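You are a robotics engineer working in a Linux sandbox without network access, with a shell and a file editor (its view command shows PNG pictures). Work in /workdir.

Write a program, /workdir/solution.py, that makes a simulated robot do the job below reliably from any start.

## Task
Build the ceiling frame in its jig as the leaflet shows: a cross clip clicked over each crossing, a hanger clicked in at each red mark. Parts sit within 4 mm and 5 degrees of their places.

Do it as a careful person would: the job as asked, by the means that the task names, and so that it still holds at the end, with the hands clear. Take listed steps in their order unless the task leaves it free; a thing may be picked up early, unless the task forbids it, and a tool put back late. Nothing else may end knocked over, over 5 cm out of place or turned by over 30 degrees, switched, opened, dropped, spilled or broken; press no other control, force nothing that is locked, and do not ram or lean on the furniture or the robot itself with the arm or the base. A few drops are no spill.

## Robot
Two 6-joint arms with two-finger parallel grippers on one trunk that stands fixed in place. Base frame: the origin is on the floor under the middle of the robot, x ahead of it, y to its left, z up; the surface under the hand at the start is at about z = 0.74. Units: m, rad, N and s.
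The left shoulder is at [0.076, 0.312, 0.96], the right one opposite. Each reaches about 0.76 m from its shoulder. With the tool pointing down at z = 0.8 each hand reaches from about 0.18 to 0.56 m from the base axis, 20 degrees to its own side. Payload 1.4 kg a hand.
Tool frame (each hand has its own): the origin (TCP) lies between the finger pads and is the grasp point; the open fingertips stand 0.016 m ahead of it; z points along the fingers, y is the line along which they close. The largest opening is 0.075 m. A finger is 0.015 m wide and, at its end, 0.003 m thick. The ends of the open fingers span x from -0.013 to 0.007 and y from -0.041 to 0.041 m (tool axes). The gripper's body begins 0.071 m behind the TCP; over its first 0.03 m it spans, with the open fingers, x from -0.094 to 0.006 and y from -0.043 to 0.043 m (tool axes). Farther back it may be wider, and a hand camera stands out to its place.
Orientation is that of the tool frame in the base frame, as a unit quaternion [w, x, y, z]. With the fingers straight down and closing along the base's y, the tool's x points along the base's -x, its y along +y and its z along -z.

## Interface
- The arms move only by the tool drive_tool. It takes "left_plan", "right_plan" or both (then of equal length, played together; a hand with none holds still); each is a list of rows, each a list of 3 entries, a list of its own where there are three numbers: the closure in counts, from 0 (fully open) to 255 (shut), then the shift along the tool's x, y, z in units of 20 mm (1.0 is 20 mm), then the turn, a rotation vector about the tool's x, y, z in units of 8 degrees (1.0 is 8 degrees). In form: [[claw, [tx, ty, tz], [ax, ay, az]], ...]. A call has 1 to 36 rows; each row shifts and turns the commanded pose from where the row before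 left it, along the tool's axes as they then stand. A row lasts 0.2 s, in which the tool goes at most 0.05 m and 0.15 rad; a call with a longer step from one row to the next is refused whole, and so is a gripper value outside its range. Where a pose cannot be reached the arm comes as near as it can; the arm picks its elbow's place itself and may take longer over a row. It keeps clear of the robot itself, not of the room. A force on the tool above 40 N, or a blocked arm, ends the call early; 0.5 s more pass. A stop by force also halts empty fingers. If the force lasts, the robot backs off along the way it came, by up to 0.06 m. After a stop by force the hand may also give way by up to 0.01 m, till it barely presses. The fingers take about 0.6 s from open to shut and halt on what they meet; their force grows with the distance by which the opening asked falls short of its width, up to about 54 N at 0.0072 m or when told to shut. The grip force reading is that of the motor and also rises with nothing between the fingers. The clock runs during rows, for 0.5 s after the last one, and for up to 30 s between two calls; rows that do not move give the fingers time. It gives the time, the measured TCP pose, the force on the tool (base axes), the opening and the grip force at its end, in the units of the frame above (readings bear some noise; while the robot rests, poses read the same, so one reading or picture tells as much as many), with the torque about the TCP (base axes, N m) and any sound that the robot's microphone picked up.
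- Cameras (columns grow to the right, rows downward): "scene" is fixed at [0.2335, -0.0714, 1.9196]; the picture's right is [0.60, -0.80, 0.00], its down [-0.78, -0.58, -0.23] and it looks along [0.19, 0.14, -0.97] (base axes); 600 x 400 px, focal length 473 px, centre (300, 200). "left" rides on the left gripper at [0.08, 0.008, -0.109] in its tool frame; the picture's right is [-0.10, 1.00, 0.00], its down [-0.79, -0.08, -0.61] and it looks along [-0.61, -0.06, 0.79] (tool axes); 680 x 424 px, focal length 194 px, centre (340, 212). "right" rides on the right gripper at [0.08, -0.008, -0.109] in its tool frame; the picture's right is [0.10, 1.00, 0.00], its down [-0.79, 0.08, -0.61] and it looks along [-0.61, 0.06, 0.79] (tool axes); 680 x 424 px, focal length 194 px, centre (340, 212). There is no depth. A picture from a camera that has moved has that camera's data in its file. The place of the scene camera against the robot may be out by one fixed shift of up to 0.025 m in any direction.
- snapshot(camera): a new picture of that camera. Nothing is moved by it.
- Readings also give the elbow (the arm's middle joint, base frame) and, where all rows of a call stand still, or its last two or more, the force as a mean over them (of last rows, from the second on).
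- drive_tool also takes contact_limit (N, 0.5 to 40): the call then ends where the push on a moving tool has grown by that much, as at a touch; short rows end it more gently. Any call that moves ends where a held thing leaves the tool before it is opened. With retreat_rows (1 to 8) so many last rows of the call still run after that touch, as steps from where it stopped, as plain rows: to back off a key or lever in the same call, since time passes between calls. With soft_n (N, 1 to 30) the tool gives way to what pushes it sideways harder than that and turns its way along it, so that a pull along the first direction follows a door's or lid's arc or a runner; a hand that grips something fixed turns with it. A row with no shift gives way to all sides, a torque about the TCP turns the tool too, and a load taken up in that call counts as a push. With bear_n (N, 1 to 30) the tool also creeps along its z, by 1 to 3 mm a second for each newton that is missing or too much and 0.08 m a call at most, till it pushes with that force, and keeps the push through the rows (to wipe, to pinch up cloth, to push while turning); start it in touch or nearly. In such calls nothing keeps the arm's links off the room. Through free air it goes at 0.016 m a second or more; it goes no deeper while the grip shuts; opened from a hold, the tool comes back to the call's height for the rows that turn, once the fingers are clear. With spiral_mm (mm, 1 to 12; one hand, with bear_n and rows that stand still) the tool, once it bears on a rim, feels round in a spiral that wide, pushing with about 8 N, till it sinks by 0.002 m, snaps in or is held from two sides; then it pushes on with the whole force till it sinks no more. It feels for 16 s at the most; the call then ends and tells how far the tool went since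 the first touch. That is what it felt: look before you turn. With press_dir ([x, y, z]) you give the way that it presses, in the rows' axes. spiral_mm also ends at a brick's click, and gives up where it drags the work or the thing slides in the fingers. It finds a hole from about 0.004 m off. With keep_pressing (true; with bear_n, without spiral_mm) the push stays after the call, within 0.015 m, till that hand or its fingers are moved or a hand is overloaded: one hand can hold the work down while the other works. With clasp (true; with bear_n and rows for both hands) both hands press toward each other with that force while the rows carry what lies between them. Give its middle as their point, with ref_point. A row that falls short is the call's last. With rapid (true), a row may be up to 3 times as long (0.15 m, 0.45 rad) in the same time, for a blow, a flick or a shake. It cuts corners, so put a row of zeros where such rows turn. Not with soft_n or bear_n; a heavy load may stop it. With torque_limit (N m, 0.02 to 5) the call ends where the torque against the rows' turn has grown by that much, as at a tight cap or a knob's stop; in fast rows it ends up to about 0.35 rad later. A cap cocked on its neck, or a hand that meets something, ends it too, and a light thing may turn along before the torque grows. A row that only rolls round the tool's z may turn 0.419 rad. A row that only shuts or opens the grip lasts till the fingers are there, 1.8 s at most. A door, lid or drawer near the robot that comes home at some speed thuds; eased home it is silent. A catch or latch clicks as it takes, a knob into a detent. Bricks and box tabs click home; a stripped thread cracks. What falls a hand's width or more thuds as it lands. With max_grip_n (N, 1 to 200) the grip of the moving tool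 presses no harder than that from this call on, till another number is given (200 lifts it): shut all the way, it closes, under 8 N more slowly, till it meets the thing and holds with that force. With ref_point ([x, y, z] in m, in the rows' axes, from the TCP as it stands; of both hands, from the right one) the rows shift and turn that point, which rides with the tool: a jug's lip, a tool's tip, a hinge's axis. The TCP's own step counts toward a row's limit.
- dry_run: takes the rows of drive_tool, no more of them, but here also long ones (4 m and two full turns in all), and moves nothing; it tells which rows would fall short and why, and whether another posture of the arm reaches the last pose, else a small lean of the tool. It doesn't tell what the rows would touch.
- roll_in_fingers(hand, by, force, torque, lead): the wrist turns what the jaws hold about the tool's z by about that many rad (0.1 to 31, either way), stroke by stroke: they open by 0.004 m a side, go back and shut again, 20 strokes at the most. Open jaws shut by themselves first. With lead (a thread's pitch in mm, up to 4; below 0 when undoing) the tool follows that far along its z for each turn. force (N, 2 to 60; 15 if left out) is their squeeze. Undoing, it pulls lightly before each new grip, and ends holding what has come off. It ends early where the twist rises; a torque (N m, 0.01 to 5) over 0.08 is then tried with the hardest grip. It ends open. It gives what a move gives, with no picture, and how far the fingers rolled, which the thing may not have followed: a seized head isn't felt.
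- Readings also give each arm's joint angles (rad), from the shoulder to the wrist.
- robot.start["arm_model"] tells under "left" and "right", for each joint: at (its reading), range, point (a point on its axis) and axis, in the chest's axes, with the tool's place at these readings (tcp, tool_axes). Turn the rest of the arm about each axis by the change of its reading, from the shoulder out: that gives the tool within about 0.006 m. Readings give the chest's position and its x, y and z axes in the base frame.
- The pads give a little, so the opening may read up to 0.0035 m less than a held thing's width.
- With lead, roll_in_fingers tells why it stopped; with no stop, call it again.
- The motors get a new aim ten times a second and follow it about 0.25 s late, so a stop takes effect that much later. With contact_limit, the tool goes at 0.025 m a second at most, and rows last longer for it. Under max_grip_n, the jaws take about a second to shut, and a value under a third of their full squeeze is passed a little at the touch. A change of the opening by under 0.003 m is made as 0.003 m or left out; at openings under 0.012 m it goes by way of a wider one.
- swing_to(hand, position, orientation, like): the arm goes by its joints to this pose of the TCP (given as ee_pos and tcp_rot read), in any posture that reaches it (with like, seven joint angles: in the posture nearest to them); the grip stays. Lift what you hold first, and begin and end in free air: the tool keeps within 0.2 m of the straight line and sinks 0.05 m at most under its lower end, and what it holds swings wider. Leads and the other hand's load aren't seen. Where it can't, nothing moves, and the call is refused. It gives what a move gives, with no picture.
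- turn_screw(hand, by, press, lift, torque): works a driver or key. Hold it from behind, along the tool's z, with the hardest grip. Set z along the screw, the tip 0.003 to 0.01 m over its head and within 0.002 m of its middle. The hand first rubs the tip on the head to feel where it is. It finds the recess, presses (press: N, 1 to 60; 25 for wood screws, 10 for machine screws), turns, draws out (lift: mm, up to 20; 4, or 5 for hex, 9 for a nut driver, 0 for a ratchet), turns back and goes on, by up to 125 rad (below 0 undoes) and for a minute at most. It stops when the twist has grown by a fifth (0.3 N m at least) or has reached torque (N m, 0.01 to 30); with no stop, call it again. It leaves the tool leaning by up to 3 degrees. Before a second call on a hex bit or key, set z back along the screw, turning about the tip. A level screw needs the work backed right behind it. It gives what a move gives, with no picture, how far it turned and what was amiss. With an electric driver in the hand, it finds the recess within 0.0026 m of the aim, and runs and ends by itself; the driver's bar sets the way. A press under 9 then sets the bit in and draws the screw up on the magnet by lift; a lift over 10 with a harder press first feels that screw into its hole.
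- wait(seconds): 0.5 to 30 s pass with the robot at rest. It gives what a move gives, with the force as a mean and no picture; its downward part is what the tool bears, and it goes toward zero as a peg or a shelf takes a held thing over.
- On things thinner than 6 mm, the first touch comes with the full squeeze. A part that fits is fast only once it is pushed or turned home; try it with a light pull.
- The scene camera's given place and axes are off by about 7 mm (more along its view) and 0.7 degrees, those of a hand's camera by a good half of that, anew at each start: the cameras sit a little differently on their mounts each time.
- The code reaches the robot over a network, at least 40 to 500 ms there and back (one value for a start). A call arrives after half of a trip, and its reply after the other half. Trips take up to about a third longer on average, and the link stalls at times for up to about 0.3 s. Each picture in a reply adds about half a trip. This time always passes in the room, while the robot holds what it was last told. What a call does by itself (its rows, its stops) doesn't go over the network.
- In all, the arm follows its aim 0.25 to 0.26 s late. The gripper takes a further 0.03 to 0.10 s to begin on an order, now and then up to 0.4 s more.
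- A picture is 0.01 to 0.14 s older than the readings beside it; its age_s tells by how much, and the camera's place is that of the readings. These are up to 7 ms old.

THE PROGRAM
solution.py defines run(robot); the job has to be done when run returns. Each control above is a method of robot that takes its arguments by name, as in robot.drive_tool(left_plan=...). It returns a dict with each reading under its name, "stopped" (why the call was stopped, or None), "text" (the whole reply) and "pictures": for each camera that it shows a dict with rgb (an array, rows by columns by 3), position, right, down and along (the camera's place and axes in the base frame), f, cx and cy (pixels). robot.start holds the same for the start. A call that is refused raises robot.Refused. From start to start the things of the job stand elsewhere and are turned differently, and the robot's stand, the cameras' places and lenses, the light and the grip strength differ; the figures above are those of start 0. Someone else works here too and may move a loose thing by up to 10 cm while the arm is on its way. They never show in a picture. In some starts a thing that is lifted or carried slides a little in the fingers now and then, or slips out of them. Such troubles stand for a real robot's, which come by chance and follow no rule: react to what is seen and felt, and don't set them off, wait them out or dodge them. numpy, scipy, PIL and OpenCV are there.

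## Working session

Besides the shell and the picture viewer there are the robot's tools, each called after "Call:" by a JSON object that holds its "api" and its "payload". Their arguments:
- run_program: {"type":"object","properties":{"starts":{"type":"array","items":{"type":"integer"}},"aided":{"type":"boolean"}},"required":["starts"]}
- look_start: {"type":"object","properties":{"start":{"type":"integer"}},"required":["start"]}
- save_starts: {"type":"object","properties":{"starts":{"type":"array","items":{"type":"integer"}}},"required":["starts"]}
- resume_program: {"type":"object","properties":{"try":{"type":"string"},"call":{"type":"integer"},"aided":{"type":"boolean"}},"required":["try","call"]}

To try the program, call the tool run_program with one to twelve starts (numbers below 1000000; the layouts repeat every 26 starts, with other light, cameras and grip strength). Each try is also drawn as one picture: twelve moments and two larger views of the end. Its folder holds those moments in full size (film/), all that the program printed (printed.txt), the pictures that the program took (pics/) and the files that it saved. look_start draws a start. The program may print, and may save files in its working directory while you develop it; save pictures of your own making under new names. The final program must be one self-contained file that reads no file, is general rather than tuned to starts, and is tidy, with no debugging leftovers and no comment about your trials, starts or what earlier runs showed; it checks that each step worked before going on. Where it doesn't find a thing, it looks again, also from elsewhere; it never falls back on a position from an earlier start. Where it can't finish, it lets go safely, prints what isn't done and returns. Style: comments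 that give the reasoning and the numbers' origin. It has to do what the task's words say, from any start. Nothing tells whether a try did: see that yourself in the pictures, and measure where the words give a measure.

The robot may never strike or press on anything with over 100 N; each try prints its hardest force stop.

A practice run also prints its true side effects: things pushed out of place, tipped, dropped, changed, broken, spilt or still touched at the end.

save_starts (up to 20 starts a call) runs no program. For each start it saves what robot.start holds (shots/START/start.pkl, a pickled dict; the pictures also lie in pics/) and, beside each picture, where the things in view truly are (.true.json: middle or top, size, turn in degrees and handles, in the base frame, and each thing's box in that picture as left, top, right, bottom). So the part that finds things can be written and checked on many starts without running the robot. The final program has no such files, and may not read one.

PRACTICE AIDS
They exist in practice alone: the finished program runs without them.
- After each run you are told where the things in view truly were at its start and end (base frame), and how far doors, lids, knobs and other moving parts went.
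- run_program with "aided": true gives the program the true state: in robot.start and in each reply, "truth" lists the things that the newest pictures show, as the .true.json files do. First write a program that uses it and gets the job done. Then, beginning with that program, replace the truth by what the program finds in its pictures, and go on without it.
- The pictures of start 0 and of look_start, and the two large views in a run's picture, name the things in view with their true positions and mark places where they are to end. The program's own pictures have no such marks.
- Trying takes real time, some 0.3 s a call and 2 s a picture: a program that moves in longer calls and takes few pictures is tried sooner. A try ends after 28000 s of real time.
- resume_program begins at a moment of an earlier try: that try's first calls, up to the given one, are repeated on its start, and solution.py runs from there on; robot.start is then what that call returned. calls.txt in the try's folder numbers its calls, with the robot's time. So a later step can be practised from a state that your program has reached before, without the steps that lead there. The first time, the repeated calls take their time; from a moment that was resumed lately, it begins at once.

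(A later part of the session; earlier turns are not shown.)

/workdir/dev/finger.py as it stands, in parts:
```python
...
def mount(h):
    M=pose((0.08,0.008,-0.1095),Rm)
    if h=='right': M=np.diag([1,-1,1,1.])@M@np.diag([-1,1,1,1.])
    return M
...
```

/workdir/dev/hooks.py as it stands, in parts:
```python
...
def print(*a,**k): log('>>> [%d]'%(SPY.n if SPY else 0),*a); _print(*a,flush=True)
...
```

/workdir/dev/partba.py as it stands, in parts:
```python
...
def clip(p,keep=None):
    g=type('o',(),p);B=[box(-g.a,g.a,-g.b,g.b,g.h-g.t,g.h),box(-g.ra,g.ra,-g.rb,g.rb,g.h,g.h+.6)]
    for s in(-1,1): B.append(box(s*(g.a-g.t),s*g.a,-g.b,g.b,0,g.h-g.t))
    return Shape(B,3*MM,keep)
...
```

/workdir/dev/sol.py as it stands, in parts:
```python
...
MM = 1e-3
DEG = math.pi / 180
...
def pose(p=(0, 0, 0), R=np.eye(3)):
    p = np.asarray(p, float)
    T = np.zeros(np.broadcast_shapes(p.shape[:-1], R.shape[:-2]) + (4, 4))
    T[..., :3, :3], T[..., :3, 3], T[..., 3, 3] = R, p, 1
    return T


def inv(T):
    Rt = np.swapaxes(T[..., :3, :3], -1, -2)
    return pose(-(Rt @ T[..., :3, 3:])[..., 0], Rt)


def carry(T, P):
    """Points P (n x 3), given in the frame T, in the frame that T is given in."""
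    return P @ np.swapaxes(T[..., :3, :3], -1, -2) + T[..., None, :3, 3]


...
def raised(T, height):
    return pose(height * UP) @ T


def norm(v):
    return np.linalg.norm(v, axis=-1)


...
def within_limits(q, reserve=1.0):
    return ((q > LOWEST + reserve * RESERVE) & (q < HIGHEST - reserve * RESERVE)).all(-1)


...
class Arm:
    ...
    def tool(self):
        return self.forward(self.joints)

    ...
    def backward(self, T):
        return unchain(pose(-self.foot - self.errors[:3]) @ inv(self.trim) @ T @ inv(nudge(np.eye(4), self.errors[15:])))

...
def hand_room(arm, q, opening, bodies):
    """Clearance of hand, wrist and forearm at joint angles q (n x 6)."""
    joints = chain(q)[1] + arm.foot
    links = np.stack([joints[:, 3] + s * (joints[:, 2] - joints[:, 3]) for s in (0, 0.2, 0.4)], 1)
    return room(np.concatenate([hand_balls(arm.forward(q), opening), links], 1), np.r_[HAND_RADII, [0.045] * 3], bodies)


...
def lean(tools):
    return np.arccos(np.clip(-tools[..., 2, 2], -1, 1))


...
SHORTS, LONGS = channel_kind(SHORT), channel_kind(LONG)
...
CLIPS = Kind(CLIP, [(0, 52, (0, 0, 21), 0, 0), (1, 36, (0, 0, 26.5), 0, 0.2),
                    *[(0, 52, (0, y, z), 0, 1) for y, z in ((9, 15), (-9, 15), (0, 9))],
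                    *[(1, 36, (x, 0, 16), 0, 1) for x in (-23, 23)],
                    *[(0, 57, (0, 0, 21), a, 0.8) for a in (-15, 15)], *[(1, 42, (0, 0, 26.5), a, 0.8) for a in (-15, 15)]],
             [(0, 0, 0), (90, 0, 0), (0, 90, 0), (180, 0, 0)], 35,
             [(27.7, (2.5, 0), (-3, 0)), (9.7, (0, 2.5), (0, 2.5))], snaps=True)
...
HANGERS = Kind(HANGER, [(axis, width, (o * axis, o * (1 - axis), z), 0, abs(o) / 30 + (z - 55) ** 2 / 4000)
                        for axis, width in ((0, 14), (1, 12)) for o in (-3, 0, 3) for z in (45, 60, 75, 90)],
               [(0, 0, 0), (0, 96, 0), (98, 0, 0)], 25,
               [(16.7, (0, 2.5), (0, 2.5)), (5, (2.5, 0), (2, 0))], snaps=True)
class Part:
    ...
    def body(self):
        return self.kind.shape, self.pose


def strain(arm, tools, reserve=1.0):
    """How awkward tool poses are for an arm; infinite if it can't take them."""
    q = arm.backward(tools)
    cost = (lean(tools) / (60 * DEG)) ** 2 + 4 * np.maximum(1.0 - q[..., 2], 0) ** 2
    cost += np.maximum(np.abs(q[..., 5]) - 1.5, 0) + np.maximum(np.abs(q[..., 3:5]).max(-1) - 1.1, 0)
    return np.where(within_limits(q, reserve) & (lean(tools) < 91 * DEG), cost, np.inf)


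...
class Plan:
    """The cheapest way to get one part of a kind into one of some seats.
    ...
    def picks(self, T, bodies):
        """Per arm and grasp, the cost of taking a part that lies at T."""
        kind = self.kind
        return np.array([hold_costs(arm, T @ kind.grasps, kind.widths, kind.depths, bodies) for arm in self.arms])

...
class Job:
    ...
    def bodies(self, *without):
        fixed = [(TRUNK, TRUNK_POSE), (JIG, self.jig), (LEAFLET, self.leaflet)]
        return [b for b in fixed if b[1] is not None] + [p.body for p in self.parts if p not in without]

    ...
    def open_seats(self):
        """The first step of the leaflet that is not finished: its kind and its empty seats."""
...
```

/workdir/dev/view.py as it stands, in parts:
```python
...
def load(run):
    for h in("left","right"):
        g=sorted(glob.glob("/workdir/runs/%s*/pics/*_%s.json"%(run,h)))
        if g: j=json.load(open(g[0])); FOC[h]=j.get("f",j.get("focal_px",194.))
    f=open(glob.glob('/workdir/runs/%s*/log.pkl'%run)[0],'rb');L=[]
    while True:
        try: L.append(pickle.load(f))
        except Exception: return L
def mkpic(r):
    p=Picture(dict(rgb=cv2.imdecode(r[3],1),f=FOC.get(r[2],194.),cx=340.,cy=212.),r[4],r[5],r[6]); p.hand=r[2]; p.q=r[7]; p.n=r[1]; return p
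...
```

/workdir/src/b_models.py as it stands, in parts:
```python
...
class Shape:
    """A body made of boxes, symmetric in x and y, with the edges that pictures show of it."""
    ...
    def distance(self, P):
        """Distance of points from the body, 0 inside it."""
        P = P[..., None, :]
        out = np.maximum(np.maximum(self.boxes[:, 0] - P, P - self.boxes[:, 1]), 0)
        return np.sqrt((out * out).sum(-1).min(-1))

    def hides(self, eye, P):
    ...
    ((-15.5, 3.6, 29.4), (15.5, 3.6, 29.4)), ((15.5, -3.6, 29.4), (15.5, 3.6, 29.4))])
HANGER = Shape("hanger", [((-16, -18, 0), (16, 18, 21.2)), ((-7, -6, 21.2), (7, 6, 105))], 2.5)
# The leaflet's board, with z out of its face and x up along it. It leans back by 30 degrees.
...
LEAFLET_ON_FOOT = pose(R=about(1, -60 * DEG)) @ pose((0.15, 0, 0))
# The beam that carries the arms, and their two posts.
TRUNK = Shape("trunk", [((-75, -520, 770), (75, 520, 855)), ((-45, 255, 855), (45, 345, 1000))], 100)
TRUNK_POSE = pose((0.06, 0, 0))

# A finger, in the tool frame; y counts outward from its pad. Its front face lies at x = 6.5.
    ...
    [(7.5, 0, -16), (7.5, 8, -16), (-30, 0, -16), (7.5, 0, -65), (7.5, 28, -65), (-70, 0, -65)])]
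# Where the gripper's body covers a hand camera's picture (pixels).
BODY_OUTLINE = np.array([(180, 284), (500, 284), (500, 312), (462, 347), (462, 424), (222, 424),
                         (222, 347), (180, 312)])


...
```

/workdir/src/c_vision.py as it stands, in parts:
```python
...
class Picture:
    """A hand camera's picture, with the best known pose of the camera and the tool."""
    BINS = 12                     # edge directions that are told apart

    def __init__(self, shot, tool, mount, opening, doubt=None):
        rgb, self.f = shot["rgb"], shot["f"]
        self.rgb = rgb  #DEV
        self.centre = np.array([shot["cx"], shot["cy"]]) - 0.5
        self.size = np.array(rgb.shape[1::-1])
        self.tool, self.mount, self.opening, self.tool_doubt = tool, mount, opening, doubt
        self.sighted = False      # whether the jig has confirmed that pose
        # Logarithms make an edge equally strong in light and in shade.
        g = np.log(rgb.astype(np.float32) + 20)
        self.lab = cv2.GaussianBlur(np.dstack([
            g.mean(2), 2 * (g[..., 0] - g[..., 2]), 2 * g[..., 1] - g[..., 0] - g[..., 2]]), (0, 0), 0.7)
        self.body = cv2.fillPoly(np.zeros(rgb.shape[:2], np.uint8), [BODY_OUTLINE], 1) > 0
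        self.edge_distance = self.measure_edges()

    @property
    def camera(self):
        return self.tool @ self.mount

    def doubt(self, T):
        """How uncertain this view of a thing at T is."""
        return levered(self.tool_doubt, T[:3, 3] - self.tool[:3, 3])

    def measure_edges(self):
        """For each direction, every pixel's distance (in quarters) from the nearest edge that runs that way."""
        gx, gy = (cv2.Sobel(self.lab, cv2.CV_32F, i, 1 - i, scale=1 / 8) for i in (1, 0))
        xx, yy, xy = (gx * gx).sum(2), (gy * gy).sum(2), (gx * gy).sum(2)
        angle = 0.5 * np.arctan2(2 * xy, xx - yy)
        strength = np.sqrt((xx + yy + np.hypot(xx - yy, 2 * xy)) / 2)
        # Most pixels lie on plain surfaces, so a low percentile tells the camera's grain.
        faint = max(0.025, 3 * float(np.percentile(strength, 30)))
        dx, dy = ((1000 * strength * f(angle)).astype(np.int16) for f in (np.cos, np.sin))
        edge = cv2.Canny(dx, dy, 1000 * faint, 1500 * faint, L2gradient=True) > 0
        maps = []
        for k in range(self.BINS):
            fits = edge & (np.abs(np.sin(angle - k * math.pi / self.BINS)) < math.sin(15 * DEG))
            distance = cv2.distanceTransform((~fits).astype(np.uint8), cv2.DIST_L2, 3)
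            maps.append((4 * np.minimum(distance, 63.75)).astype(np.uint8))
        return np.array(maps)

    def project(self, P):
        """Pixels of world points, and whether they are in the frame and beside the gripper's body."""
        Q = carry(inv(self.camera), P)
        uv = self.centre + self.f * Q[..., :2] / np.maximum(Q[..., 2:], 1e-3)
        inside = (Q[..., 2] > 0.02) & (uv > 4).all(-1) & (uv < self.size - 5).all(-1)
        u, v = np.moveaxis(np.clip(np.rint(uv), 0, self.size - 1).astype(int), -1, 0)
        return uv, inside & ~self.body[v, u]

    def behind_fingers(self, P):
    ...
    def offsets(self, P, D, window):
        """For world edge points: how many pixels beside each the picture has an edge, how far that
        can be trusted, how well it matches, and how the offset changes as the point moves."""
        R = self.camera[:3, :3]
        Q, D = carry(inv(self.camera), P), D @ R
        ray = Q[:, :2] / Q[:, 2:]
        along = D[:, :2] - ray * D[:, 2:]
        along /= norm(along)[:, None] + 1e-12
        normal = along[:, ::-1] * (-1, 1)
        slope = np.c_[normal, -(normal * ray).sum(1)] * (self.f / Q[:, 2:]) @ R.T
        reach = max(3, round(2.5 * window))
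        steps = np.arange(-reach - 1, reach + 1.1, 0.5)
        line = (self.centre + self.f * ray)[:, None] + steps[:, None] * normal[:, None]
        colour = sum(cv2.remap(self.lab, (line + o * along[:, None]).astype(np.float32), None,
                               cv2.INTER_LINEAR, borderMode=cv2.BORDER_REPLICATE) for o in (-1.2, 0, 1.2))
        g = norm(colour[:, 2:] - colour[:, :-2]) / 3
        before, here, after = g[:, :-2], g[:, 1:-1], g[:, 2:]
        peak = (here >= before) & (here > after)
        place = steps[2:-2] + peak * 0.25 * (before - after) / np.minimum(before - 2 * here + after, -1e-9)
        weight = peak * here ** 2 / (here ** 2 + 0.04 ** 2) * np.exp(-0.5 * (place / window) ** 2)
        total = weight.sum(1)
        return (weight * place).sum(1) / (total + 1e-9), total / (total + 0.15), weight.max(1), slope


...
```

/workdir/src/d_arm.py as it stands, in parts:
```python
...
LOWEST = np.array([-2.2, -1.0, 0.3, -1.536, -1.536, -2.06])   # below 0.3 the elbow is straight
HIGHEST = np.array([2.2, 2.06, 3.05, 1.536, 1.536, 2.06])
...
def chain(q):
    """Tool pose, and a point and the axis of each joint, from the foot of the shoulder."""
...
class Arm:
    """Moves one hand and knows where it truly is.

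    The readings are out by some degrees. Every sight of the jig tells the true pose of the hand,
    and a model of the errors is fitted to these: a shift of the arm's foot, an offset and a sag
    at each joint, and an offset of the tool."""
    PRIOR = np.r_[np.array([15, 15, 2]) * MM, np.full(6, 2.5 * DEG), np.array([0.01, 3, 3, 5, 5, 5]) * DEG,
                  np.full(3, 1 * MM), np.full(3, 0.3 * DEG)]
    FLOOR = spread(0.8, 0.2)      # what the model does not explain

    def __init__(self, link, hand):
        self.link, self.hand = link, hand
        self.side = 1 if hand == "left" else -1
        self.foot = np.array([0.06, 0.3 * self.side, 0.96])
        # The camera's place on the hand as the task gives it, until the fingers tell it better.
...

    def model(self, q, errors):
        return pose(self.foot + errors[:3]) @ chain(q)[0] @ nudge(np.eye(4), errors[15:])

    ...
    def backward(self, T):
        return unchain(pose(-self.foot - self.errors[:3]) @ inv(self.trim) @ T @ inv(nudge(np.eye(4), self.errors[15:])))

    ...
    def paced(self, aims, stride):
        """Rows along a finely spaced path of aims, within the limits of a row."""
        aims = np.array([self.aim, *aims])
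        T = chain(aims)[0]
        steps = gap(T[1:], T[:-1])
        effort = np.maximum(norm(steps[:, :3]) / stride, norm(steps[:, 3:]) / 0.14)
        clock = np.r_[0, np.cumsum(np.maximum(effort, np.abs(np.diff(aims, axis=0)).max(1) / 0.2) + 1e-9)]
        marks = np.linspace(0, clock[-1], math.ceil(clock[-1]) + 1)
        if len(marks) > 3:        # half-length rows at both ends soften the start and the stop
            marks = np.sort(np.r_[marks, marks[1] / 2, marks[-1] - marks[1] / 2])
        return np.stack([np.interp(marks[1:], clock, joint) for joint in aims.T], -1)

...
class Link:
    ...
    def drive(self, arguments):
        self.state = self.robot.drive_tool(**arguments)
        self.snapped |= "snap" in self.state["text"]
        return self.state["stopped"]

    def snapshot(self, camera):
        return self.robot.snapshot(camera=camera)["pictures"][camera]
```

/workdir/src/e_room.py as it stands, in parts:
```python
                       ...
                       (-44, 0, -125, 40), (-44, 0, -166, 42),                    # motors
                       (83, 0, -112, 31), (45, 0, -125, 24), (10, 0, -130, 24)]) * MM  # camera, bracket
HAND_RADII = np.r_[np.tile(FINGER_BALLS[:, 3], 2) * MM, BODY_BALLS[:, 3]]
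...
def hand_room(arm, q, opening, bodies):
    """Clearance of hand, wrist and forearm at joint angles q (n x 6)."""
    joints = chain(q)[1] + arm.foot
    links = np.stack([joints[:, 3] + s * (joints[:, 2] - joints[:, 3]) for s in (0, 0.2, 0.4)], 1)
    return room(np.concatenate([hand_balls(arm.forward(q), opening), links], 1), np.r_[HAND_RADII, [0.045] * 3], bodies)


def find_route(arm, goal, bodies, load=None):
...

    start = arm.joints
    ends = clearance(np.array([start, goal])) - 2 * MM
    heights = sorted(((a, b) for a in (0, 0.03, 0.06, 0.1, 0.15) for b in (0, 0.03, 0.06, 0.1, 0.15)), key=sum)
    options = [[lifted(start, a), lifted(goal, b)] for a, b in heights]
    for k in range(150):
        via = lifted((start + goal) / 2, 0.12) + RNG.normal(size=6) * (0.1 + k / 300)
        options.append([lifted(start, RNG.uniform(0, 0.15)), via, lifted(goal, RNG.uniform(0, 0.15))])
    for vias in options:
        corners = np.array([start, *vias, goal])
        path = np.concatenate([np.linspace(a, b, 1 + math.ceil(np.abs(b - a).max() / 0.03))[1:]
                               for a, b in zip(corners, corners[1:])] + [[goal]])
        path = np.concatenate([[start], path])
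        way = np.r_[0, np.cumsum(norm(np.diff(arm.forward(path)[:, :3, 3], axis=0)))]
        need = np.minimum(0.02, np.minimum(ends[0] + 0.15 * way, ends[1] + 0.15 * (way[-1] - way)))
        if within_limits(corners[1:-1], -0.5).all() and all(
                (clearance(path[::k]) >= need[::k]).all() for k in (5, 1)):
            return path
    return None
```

View /workdir/v/b.png

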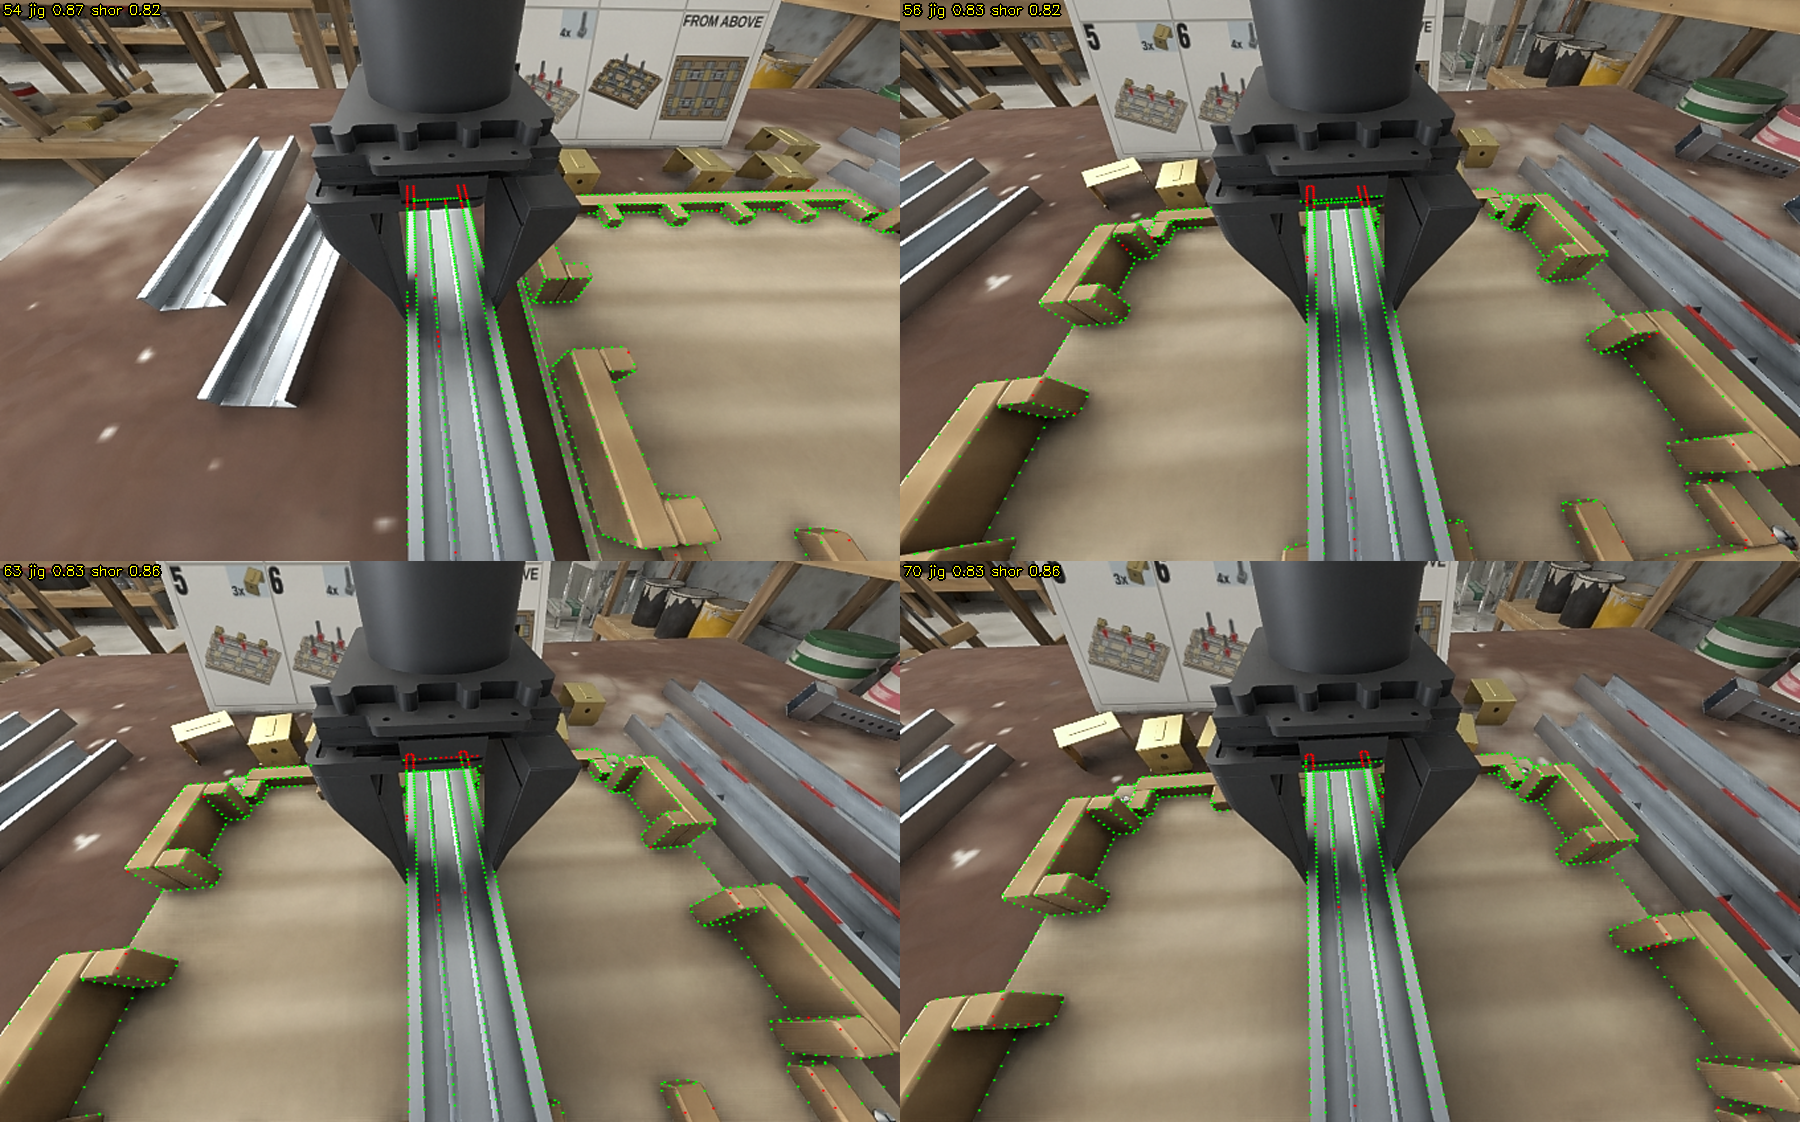

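View /workdir/v/a.png

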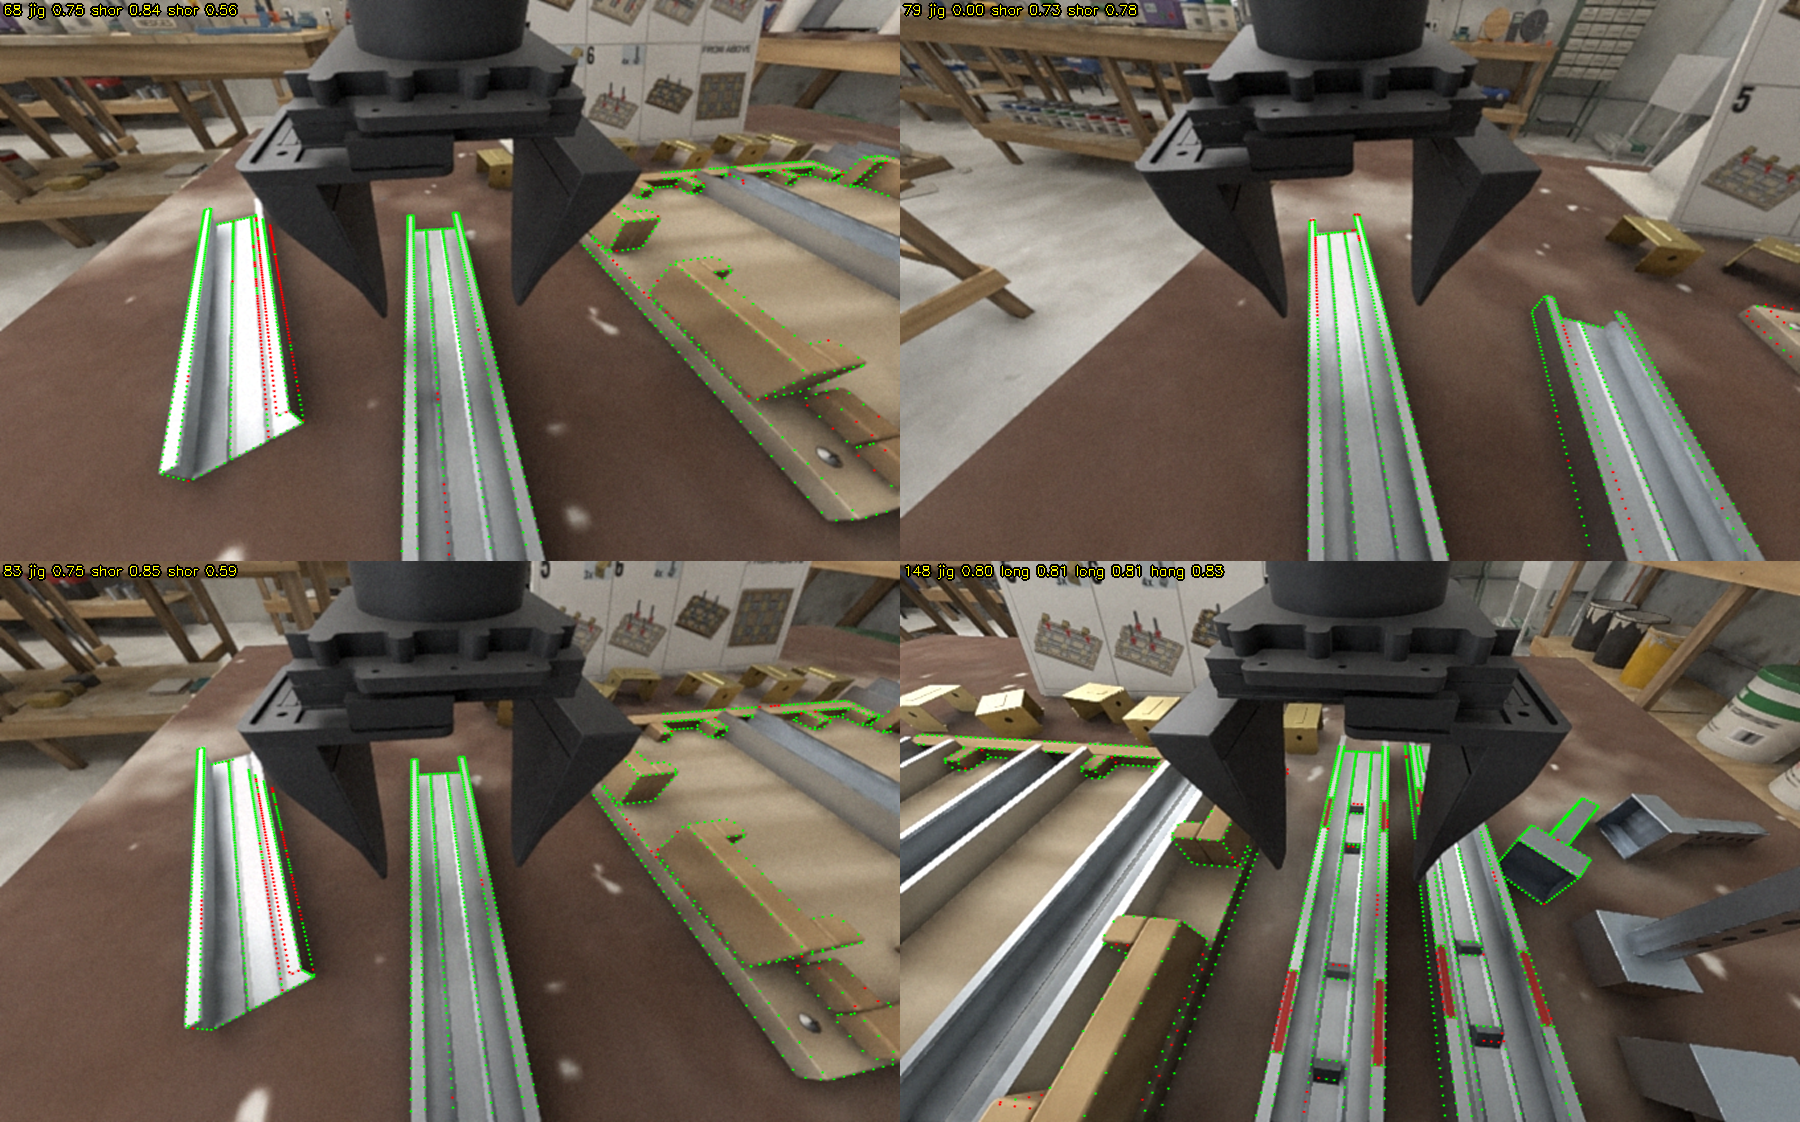

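```bash
cd /workdir/dev && export OMP_NUM_THREADS=1 OPENBLAS_NUM_THREADS=1 && cat > ck.py <<'E'
from view import *
import sol
_K={'s':SHORTS,'l':LONGS,'c':CLIPS,'h':HANGERS}
def job_at(run,n=None):
    fs=sorted(glob.glob('/workdir/runs/%s/ck*.pkl'%run),key=lambda f:int(f.split('ck')[-1][:-4]))
    if n is not None: fs=[f for f in fs if int(f.split('ck')[-1][:-4])<=n]
    st=pickle.load(open(fs[-1],'rb')); L=load(run)
    class R: start=[r for r in L if r[0]=='call' and r[2]!='snapshot' and r[1]<=(n or st['n'])][-1][4]
    job=Job(R); job.jig,job.leaflet,job.grasp,job.grip=st['jig'],st['leaflet'],st['grasp'],st['grip']; job.arm=job.arms[st['arm']]
    for d in st['parts']:
        p=Part(_K[d['kind']],d['pose']); p.__dict__.update(d,kind=p.kind); job.parts.append(p)
    job.held=None if st['held'] is None else job.parts[st['held']]
    for a,d in zip(job.arms,st['arms']): a.__dict__.update(d)
    return job,L
E
cat > t1.py <<'E'
from ck import *
job,L=job_at('015_start22')
print(job.jig[:3,3],[a.errors[:3] for a in job.arms])
for p in job.parts: print(p.kind.shape.name,carry(p.pose,p.kind.shape.middle[None])[0].round(3).tolist(),p.seat is not None, p.pose[2,2].round(2))
kind,seats=job.open_seats(); loose=[p for p in job.parts if p.kind is kind and p.seat is None]
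pl=Plan(job.arms,job.jig,kind,seats,job.bodies())
print(np.isfinite(pl.finish).sum(1),len(kind.grasps))
pk=pl.picks(loose[0].pose,job.bodies(loose[0])); print(np.isfinite(pk).sum(1))
T=loose[0].pose@kind.grasps; a=job.arms[1]; ok=np.isfinite(strain(a,T)); print(ok.sum())
for b in job.bodies(loose[0]): print(b[0].name,np.round(np.sort(hand_room(a,a.backward(T[ok]),.055,[b]))[::-1][[0,5,20]]*1000,1))
for run,n in(('015_start15',54),('015_start22',68),('015_start22',148),('015_start18',4),('015_start5',4)):
    L=load(run); r=[r for r in L if r[0]=='pic' and r[1]>=n][0]; p=mkpic(r); print(run,r[2],p.f,p.mount[:3,3].round(4).tolist(),p.opening)
    if n==68: print(p.rgb[::-1,::-1][200:300:20,178:215:3,1])
E
python t1.py
```

```text
[0.33 0.07 0.74] [array([-0.02, -0.02, -0.  ]), array([ 0.02, -0.02, -0.  ])]
long channel [0.274, 0.071, 0.779] True 1.0
long channel [0.382, -0.255, 0.747] False 1.0
short channel [0.34, -0.051, 0.761] True 1.0
short channel [0.335, 0.074, 0.761] True 1.0
clip [0.548, -0.057, 0.754] False 1.0
clip [0.54, -0.113, 0.755] False 1.0
clip [0.534, 0.046, 0.754] False 1.0
clip [0.521, 0.215, 0.755] False 1.0
clip [0.522, 0.312, 0.754] False 1.0
clip [0.557, 0.135, 0.756] False 1.0
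hanger [0.441, -0.434, 0.751] False -0.1
hanger [0.426, -0.333, 0.749] False -0.09
hanger [0.253, -0.345, 0.752] False -0.1
hanger [0.345, -0.341, 0.792] False 1.0
short channel [0.329, 0.199, 0.761] True 1.0
[188  86] 202
[0 0]
83
trunk [1.6 1.2 0.9]
jig [1.6 1.2 0.9]
leaflet [1.6 1.2 0.9]
long channel [1.6 1.2 0.9]
short channel [1.6 1.2 0.9]
short channel [1.6 1.2 0.9]
clip [1.6 1.2 0.9]
clip [1.6 1.2 0.9]
clip [1.6 1.2 0.9]
clip [1.6 1.2 0.9]
clip [1.6 1.2 0.9]
clip [1.6 1.2 0.9]
hanger [1.6 1.2 0.9]
hanger [1.  0.8 0.7]
hanger [1.6 1.2 0.9]
hanger [1.6 1.2 0.9]
short channel [1.6 1.2 0.9]
015_start15 left 194.0 [0.0799, 0.0077, -0.1207] 0.0466
015_start22 left 194.0 [0.0762, 0.0083, -0.1064] 0.0705
[[219 255 255 250 250 202 255 249 244  62  53  57  63]
 [228 253 252 255 255 225 218 255 255 234  59  52  53]
 [232 253 255 255 254 250 211 249 255 251 235  56  44]
 [234 251 255 255 255 253 223 217 255 255 255 192  54]
 [229 255 255 255 255 253 248 209 216 254 255 255 148]]
015_start22 right 194.0 [0.0732, -0.0086, -0.1057] 0.071
015_start18 right 194.0 [0.0784, -0.0061, -0.1037] 0.075
015_start5 right 194.0 [0.0813, -0.0097, -0.1126] 0.075
```

```bash
cd /workdir/dev && export OMP_NUM_THREADS=1 OPENBLAS_NUM_THREADS=1 && grep -n ">>>\|== call\|   \[" ../runs/015_start18/dev.txt | cut -c1-190 | sed -n 1,70p; python modelba.py hang 015_start18 015_start22 2>&1 | tail -4
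```

```text
90:== call 45 t 69 real 205 (calls 151 cpu 36, 291 MB): surveyed, seated 0/14
101:== call 58 t 122 real 305 (calls 249 cpu 37, 291 MB): aimed, seated 0/14
110:== call 65 t 132 real 333 (calls 276 cpu 38, 291 MB): advanced, seated 1/14
125:== call 79 t 153 real 378 (calls 319 cpu 40, 291 MB): aimed, seated 1/14
134:== call 86 t 163 real 405 (calls 346 cpu 41, 291 MB): advanced, seated 2/14
148:== call 99 t 184 real 445 (calls 384 cpu 42, 291 MB): aimed, seated 2/14
157:== call 106 t 194 real 470 (calls 408 cpu 43, 291 MB): advanced, seated 3/14
174:== call 120 t 221 real 512 (calls 448 cpu 46, 291 MB): aimed, seated 3/14
184:== call 127 t 232 real 529 (calls 464 cpu 46, 291 MB): advanced, seated 4/14
203:== call 140 t 254 real 560 (calls 492 cpu 49, 291 MB): aimed, seated 4/14
213:== call 147 t 265 real 577 (calls 509 cpu 50, 291 MB): advanced, seated 5/14
229:== call 160 t 288 real 604 (calls 533 cpu 52, 291 MB): aimed, seated 5/14
238:   [167] heard: snap
240:== call 170 t 309 real 639 (calls 568 cpu 52, 291 MB): advanced, seated 6/14
249:== call 187 t 341 real 686 (calls 612 cpu 56, 332 MB): advanced, seated 6/14
265:== call 201 t 369 real 727 (calls 651 cpu 58, 332 MB): aimed, seated 6/14
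274:   [208] heard: snap
276:== call 211 t 389 real 762 (calls 686 cpu 58, 332 MB): advanced, seated 7/14
285:== call 229 t 421 real 809 (calls 730 cpu 61, 335 MB): advanced, seated 7/14
286:>>> [230] Trouble: no free way for the hand
297:== call 242 t 445 real 848 (calls 766 cpu 64, 335 MB): aimed, seated 7/14
306:   [249] heard: snap
308:== call 252 t 466 real 899 (calls 817 cpu 64, 335 MB): advanced, seated 8/14
313:>>> [261] Trouble: no free way for the hand
318:>>> [273] Trouble: no free way for the hand
349:== call 317 t 570 real 1072 (calls 971 cpu 83, 335 MB): advanced, seated 8/15
359:   [334] right hand out of reach, approached as far as the arm can: row 1 (row 1: the arm would meet the robot's body; short by 0.007 m and 0.0 rad)
362:== call 335 t 616 real 1140 (calls 1036 cpu 87, 376 MB): advanced, seated 8/15
363:>>> [335] Trouble: no free way for the hand
375:== call 349 t 647 real 1187 (calls 1080 cpu 89, 376 MB): aimed, seated 8/15
384:   [356] heard: snap
386:== call 359 t 666 real 1227 (calls 1120 cpu 90, 376 MB): advanced, seated 9/15
[ 15.98  18.07  20.86  -0.07   7.08   5.98 104.85] q 0.76
[ 16.02  18.07  20.81  -0.09   7.07   5.98 104.85] q 0.76
[np.float64(0.54), np.float64(0.82), np.float64(0.68), np.float64(0.84), np.float64(0.59), np.float64(0.9), np.float64(0.62), np.float64(0.83), np.float64(0.74), np.float64(0.74), np.float64(0.68), np.float64(0.72), np.float64(0.75), np.float64(0.9), np.float64(0.5), np.float64(0.85), np.float64(0.57), np.float64(0.94), np.float64(0.71), np.float64(0.81), np.float64(0.81), np.float64(0.78), np.float64(0.84), np.float64(0.74)]
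resid [ 0.16  0.29 -0.28] [0.32 0.5  0.59]
```

```bash
cd /workdir/dev && grep -n ">>>\|   \[\|picked" ../runs/015_start15/dev.txt | cut -c1-190 | sed -n 1,50p; cat ../runs/015_start15/pics/$(ls ../runs/015_start15/pics | grep json | sed -n 5p)
```

```text
37:picked short channel left lean 1 0.0466 [ 1.5  0.3 -1.5  0.1  0.  -0.3]
89:>>> [84] Trouble: a short channel does not go in
100:picked short channel left lean 1 0.0466 [-1.2 -0.2 -1.1 -0.1 -0.2  0.1]
158:>>> [137] Trouble: a short channel does not go in
168:picked short channel left lean 2 0.0467 [ 2.2  0.2 -2.   0.2  0.1  0. ]
226:>>> [190] Trouble: a short channel does not go in
236:picked short channel left lean 2 0.0467 [-0.9 -0.1 -2.2  0.4  0.2  0.1]
269:>>> [233] Trouble: a short channel is not where it was
302:picked short channel left lean 7 0.0466 [ 6.5 -0.2 -0.3  0.2 -0.7  0. ]
335:>>> [269] Trouble: the part has slipped in the fingers
336:>>> [270] Trouble: no place for the held part
337:>>> [271] Trouble: no place for the held part
347:picked short channel left lean 8 0.0466 [19.9  0.2 -0.4 -0.5  0.2 -0.1]
348:>>> [289] Trouble: no place for the held part
349:>>> [290] Trouble: no place for the held part
350:>>> [291] Trouble: no place for the held part
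363:picked short channel left lean 6 0.0465 [ 5.8 -0.2 -0.1 -0.3 -1.2 -0.4]
398:>>> [326] Trouble: the part has slipped in the fingers
411:picked short channel left lean 6 0.0466 [-5.3  0.2 -1.6 -0.6  0.6 -0.2]
435:picked short channel left lean 5 0.0466 [ 4.4 -0.2 -1.4 -0.5 -1.   0. ]
507:>>> [401] Trouble: a short channel does not go in
508:>>> [402] Trouble: no place for the held part
509:>>> [403] Trouble: no place for the held part
510:>>> [404] Trouble: no place for the held part
511:>>> [405] Trouble: no place for the held part
512:   [406] left hand out of reach, approached as far as the arm can: row 2 (row 2: joint 4 at its end (1 is at the shoulder); short by 0.014 m and 0.0 rad)
513:>>> [406] Trouble: no place for the held part
514:   [407] left hand out of reach, approached as far as the arm can: row 1 (row 1: joint 4 at its end (1 is at the shoulder); short by 0.009 m and 0.0 rad)
515:>>> [407] Trouble: no place for the held part
516:>>> [408] Trouble: no place for the held part
517:>>> [409] Trouble: no place for the held part
{"position": [0.2329, -0.1641, 1.0401], "right": [-0.7047, 0.7095, 0.0009], "down": [0.5625, 0.5578, 0.6103], "along": [0.4325, 0.4305, -0.7922], "f": 194.0, "cx": 340.0, "cy": 212.0, "age_s": 0.047}
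```

```bash
cd /workdir/dev && export OMP_NUM_THREADS=1 OPENBLAS_NUM_THREADS=1 && cat ../shots/*/pics/000_left.json | grep -o '"f": [0-9.]*' | sort | uniq -c; cat > t1.py <<'E'
from ck import *
for n in (229,261,273,335):
    job,L=job_at('015_start18',n); a=job.arm
    if n in(261,273):
        h=[r for r in L if r[0]=='call' and r[1]<=n and r[2]=='drive_tool'][-1]; a=job.arms['right_plan' in h[3]]
    q=a.joints; print(n,a.hand,a.tool[:3,3].round(3).tolist(),lean(a.tool)/DEG,q,a.opening)
    print([(b[0].name,round(hand_room(a,q[None],a.opening,[b])[0]*1000,1)) for b in job.bodies() if hand_room(a,q[None],a.opening,[b])[0]<.03])
    for h in(.01,.02,.03,.06,.1): T=raised(a.tool,h); print(h,within_limits(a.backward(T),.5),(hand_room(a,a.backward(T)[None],a.opening,job.bodies())*1000).round(1),end='; ')
    print()
print(job.jig,[a.errors[:3] for a in job.arms])
E
python t1.py; sed -n 277,290p ../runs/015_start18/dev.txt | cut -c1-150
```

```text
     26 "f": 194.0
229 right [0.351, -0.288, 0.829] 58.89219960978532 [-0.22  0.09  2.87 -0.77 -0.49 -0.33] 0.0351
[('hanger', np.float64(18.1))]
0.01 True [18.2]; 0.02 True [18.2]; 0.03 True [19.5]; 0.06 True [38.8]; 0.1 True [40.]; 
261 right [0.537, -0.162, 0.913] 19.364865584490357 [ 0.25  0.92  0.74  1.14 -0.06 -0.2 ] 0.075
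[]
0.01 True [40.]; 0.02 True [40.]; 0.03 True [40.]; 0.06 False [40.]; 0.1 False [40.]; 
273 right [0.519, -0.402, 0.913] 11.439678224946277 [-0.24  1.07  0.45  1.43  0.07  0.34] 0.075
[]
0.01 False [40.]; 0.02 False [40.]; 0.03 False [40.]; 0.06 False [40.]; 0.1 False [40.]; 
335 right [0.273, 0.322, 0.816] 57.874665782230146 [ 1.27  1.08  1.14 -0.04  0.34  0.23] 0.0351
[('trunk', np.float64(16.9)), ('jig', np.float64(17.8)), ('short channel', np.float64(21.2)), ('hanger', np.float64(10.9))]
0.01 True [10.8]; 0.02 True [10.7]; 0.03 True [10.7]; 0.06 True [17.9]; 0.1 True [38.4]; 
[[ 1.    0.04  0.    0.33]
 [-0.04  1.    0.    0.07]
 [ 0.    0.    1.    0.74]
 [ 0.    0.    0.    1.  ]] [array([ 0.02,  0.01, -0.  ]), array([-0.02,  0.01, -0.  ])]
      #215 sight_part hanger sc 0.90 seen 0.63 odd 2.0 [-1.1 -0.4 -2.4] [ 0.   0.4 -0.7]
      #217 sight_part hanger sc 0.90 seen 0.63 odd 0.6 [0.5 0.4 0.2] [-0.   0.2 -0.1]
      #221 sight_held hanger sc 0.86 seen 0.42 odd 3.4 [-3.   1.  -1.4] [-0.2 -0.   1. ]
picked hanger right lean 36 0.0111 [ 0.6 -0.5  1.1  1.   0.3 -0.5]
      #223 observe jig sc 0.73 seen 0.12 odd 3.7 [ 1.2 -0.6 -0.1] [ 0.5  0.1 -0. ]
      #223 sight_held hanger sc 0.85 seen 0.37 odd 1.3 [ 2.1  1.3 -0.1] [ 1.4 -1.   0.3]
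      #229 observe jig sc 0.75 seen 0.13 odd 2.7 [-0.9 -1.8 -0.7] [ 0.1 -0.1  0.2]
      #229 sight_part hanger sc 0.82 seen 0.50 odd 2.4 [0.1 0.5 0.9] [-0.5 -0.4 -0.5]
== call 229 t 421 real 809 (calls 730 cpu 61, 335 MB): advanced, seated 7/14
>>> [230] Trouble: no free way for the hand
      #234 observe jig sc 0.89 seen 0.01 odd 1.7 [-2.5 -0.4 -1. ] [-0.1  0.2  0.1]
      #234 sight_part hanger sc 0.76 seen 0.55 odd 2.5 [-3.   0.1  0.1] [-0.8  0.5  0.5]
      #236 observe jig sc 0.87 seen 0.01 odd 1.8 [-2.6 -0.1 -0.9] [-0.1  0.2  0.1]
      #236 sight_part hanger sc 0.78 seen 0.66 odd 0.7 [-0.3 -0.7 -0. ] [-0.2 -0.   0.1]
```

```bash
cd /workdir && cp -r src dev/src_ctx4 && python - <<'E'
import re
def sub(f,a,b,n=1):
    s=open('src/'+f).read(); assert s.count(a)>=1,(f,a); open('src/'+f,'w').write(s.replace(a,b) if n==0 else s.replace(a,b,n))
# ---- models
sub('b_models.py','''        P = P[..., None, :]
        out = np.maximum(np.maximum(self.boxes[:, 0] - P, P - self.boxes[:, 1]), 0)
        return np.sqrt((out * out).sum(-1).min(-1))
''','''        least = np.inf
        for lo, hi in self.boxes:
            out = P - np.clip(P, lo, hi)
            least = np.minimum(least, np.einsum("...i,...i", out, out))
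        return np.sqrt(least)
''')
sub('b_models.py','''HANGER = Shape("hanger", [((-16, -18, 0), (16, 18, 21.2)), ((-7, -6, 21.2), (7, 6, 105))], 2.5)''','''HANGER = Shape("hanger", [((-16, -18, 0), (16, 18, 21)), ((-7, -6, 21), (7, 6, 105))], 2.5)''')
sub('b_models.py','''# The beam that carries the arms, and their two posts.
TRUNK = Shape("trunk", [((-75, -520, 770), (75, 520, 855)), ((-45, 255, 855), (45, 345, 1000))], 100)
TRUNK_POSE = pose((0.06, 0, 0))
''','''# The beam that carries the arms, and their two posts; the origin lies between the shoulders.
TRUNK = Shape("trunk", [((-75, -520, -190), (75, 520, -105)), ((-45, 255, -105), (45, 345, 40))], 100)
PARKED_ARM = Shape("parked arm", [((-130, -160, -200), (130, 160, 200))], 100)
''')
sub('b_models.py','''# Where the gripper's body covers a hand camera's picture (pixels).
BODY_OUTLINE = np.array([(180, 284), (500, 284), (500, 312), (462, 347), (462, 424), (222, 424),
                         (222, 347), (180, 312)])
''','''# The outline of the gripper's body as the hand's camera sees it.
BODY_HALF = np.array([(6, 66, -63), (6, 60, -75), (6, 40, -86), (6, 33, -130)]) * MM
BODY_OUTLINE = np.r_[BODY_HALF, BODY_HALF[::-1] * (1, -1, 1)]
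''')
# ---- vision
sub('c_vision.py','''        self.lab = cv2.GaussianBlur(np.dstack([
            g.mean(2), 2 * (g[..., 0] - g[..., 2]), 2 * g[..., 1] - g[..., 0] - g[..., 2]]), (0, 0), 0.7)
        self.body = cv2.fillPoly(np.zeros(rgb.shape[:2], np.uint8), [BODY_OUTLINE], 1) > 0
        self.edge_distance = self.measure_edges()
''','''        colour = cv2.GaussianBlur(np.dstack([
            g.mean(2), 2 * (g[..., 0] - g[..., 2]), 2 * g[..., 1] - g[..., 0] - g[..., 2]]), (0, 0), 0.7)
        self.colour = np.rint(colour * self.GRADES).astype(np.int16)
        self.edge_distance = self.measure_edges(colour)
        self.glare = cv2.erode(cv2.medianBlur(rgb.min(2), 3), np.ones((3, 3))) > 240
        outline = carry(inv(mount), BODY_OUTLINE)
        outline = np.rint(self.centre + self.f * outline[:, :2] / outline[:, 2:]).astype(np.int32)
        self.body = cv2.fillPoly(np.zeros(rgb.shape[:2], np.uint8), [outline], 1) > 0
''')
sub('c_vision.py','''    BINS = 12                     # edge directions that are told apart
''','''    BINS = 12                     # edge directions that are told apart
    GRADES = 1500                 # colours are kept as small integers, to save memory
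''')
sub('c_vision.py','def measure_edges(self):','def measure_edges(self, colour):')
sub('c_vision.py','cv2.Sobel(self.lab, cv2.CV_32F','cv2.Sobel(colour, cv2.CV_32F')
sub('c_vision.py','''        u, v = np.moveaxis(np.clip(np.rint(uv), 0, self.size - 1).astype(int), -1, 0)
        return uv, inside & ~self.body[v, u]
''','''        return uv, inside & ~self.lookup(self.body, uv)

    def lookup(self, mask, uv):
        u, v = np.moveaxis(np.clip(np.rint(uv), 0, self.size - 1).astype(int), -1, 0)
        return mask[v, u]
''')
sub('c_vision.py','cv2.remap(self.lab,','cv2.remap(self.colour,')
sub('c_vision.py','''        g = norm(colour[:, 2:] - colour[:, :-2]) / 3
''','''        g = norm(np.subtract(colour[:, 2:], colour[:, :-2], dtype=np.float32)) / (3 * self.GRADES)
''')
sub('c_vision.py','''        return (weight * place).sum(1) / (total + 1e-9), total / (total + 0.15), weight.max(1), slope
''','''        # Where bare metal shines white, no edge can show: it gets the benefit of the doubt.
        quality = np.maximum(weight.max(1), 0.6 * self.lookup(self.glare, self.centre + self.f * ray))
        return (weight * place).sum(1) / (total + 1e-9), total / (total + 0.15), quality, slope
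''')
# ---- arm
sub('d_arm.py','np.array([15, 15, 2]) * MM','np.array([20, 20, 2]) * MM')
sub('d_arm.py','''    def model(self, q, errors):''','''    @property
    def true_foot(self):
        return self.foot + self.errors[:3]

    def model(self, q, errors):''')
sub('d_arm.py','pose(-self.foot - self.errors[:3])','pose(-self.true_foot)')
sub('d_arm.py','''        aims = np.array([self.aim, *aims])
        T = chain(aims)[0]
        steps''','''        aims = np.array([self.aim, *np.clip(aims, LOWEST + 0.03, HIGHEST - 0.03)])
        T = chain(aims)[0]
        steps''')
sub('d_arm.py','''        self.state = self.robot.drive_tool(**arguments)
''','''        try:
            self.state = self.robot.drive_tool(**arguments)
        except self.robot.Refused as refusal:
            return str(refusal)
''')
# ---- room
sub('e_room.py','''                       (83, 0, -112, 31), (45, 0, -125, 24), (10, 0, -130, 24)]) * MM  # camera, bracket''',
'''                       (75, -8, -129, 27), (75, 8, -129, 27),                     # camera
                       (45, 0, -128, 24), (10, 0, -130, 24)]) * MM                # its bracket''')
sub('e_room.py','''    """Clearance of hand, wrist and forearm at joint angles q (n x 6)."""
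    joints = chain(q)[1] + arm.foot
''','''    """Clearance of hand, wrist and forearm at joint angles q (n x 6), with the other arm parked."""
    bodies = [*bodies, (PARKED_ARM, pose((0.17, -0.42 * arm.side, 1.13)))]
    joints = chain(q)[1] + arm.true_foot
''')
sub('e_room.py','''    for vias in options:
''','''    for margin, vias in [(margin, vias) for margin in (0.02, 0.008) for vias in options]:
''')
sub('e_room.py','''        need = np.minimum(0.02, np.minimum(ends[0] + 0.15 * way, ends[1] + 0.15 * (way[-1] - way)))
''','''        need = np.minimum(ends[0] + 5 * margin * way, ends[1] + 5 * margin * (way[-1] - way))
        need = np.minimum(need, margin)
''')
sub('e_room.py','''            return path
    return None''','''            return path
    return None''')
E
grep -n "Refused" -r dev/hooks.py src | head
```

```text
src/d_arm.py:245:        except self.robot.Refused as refusal:
```

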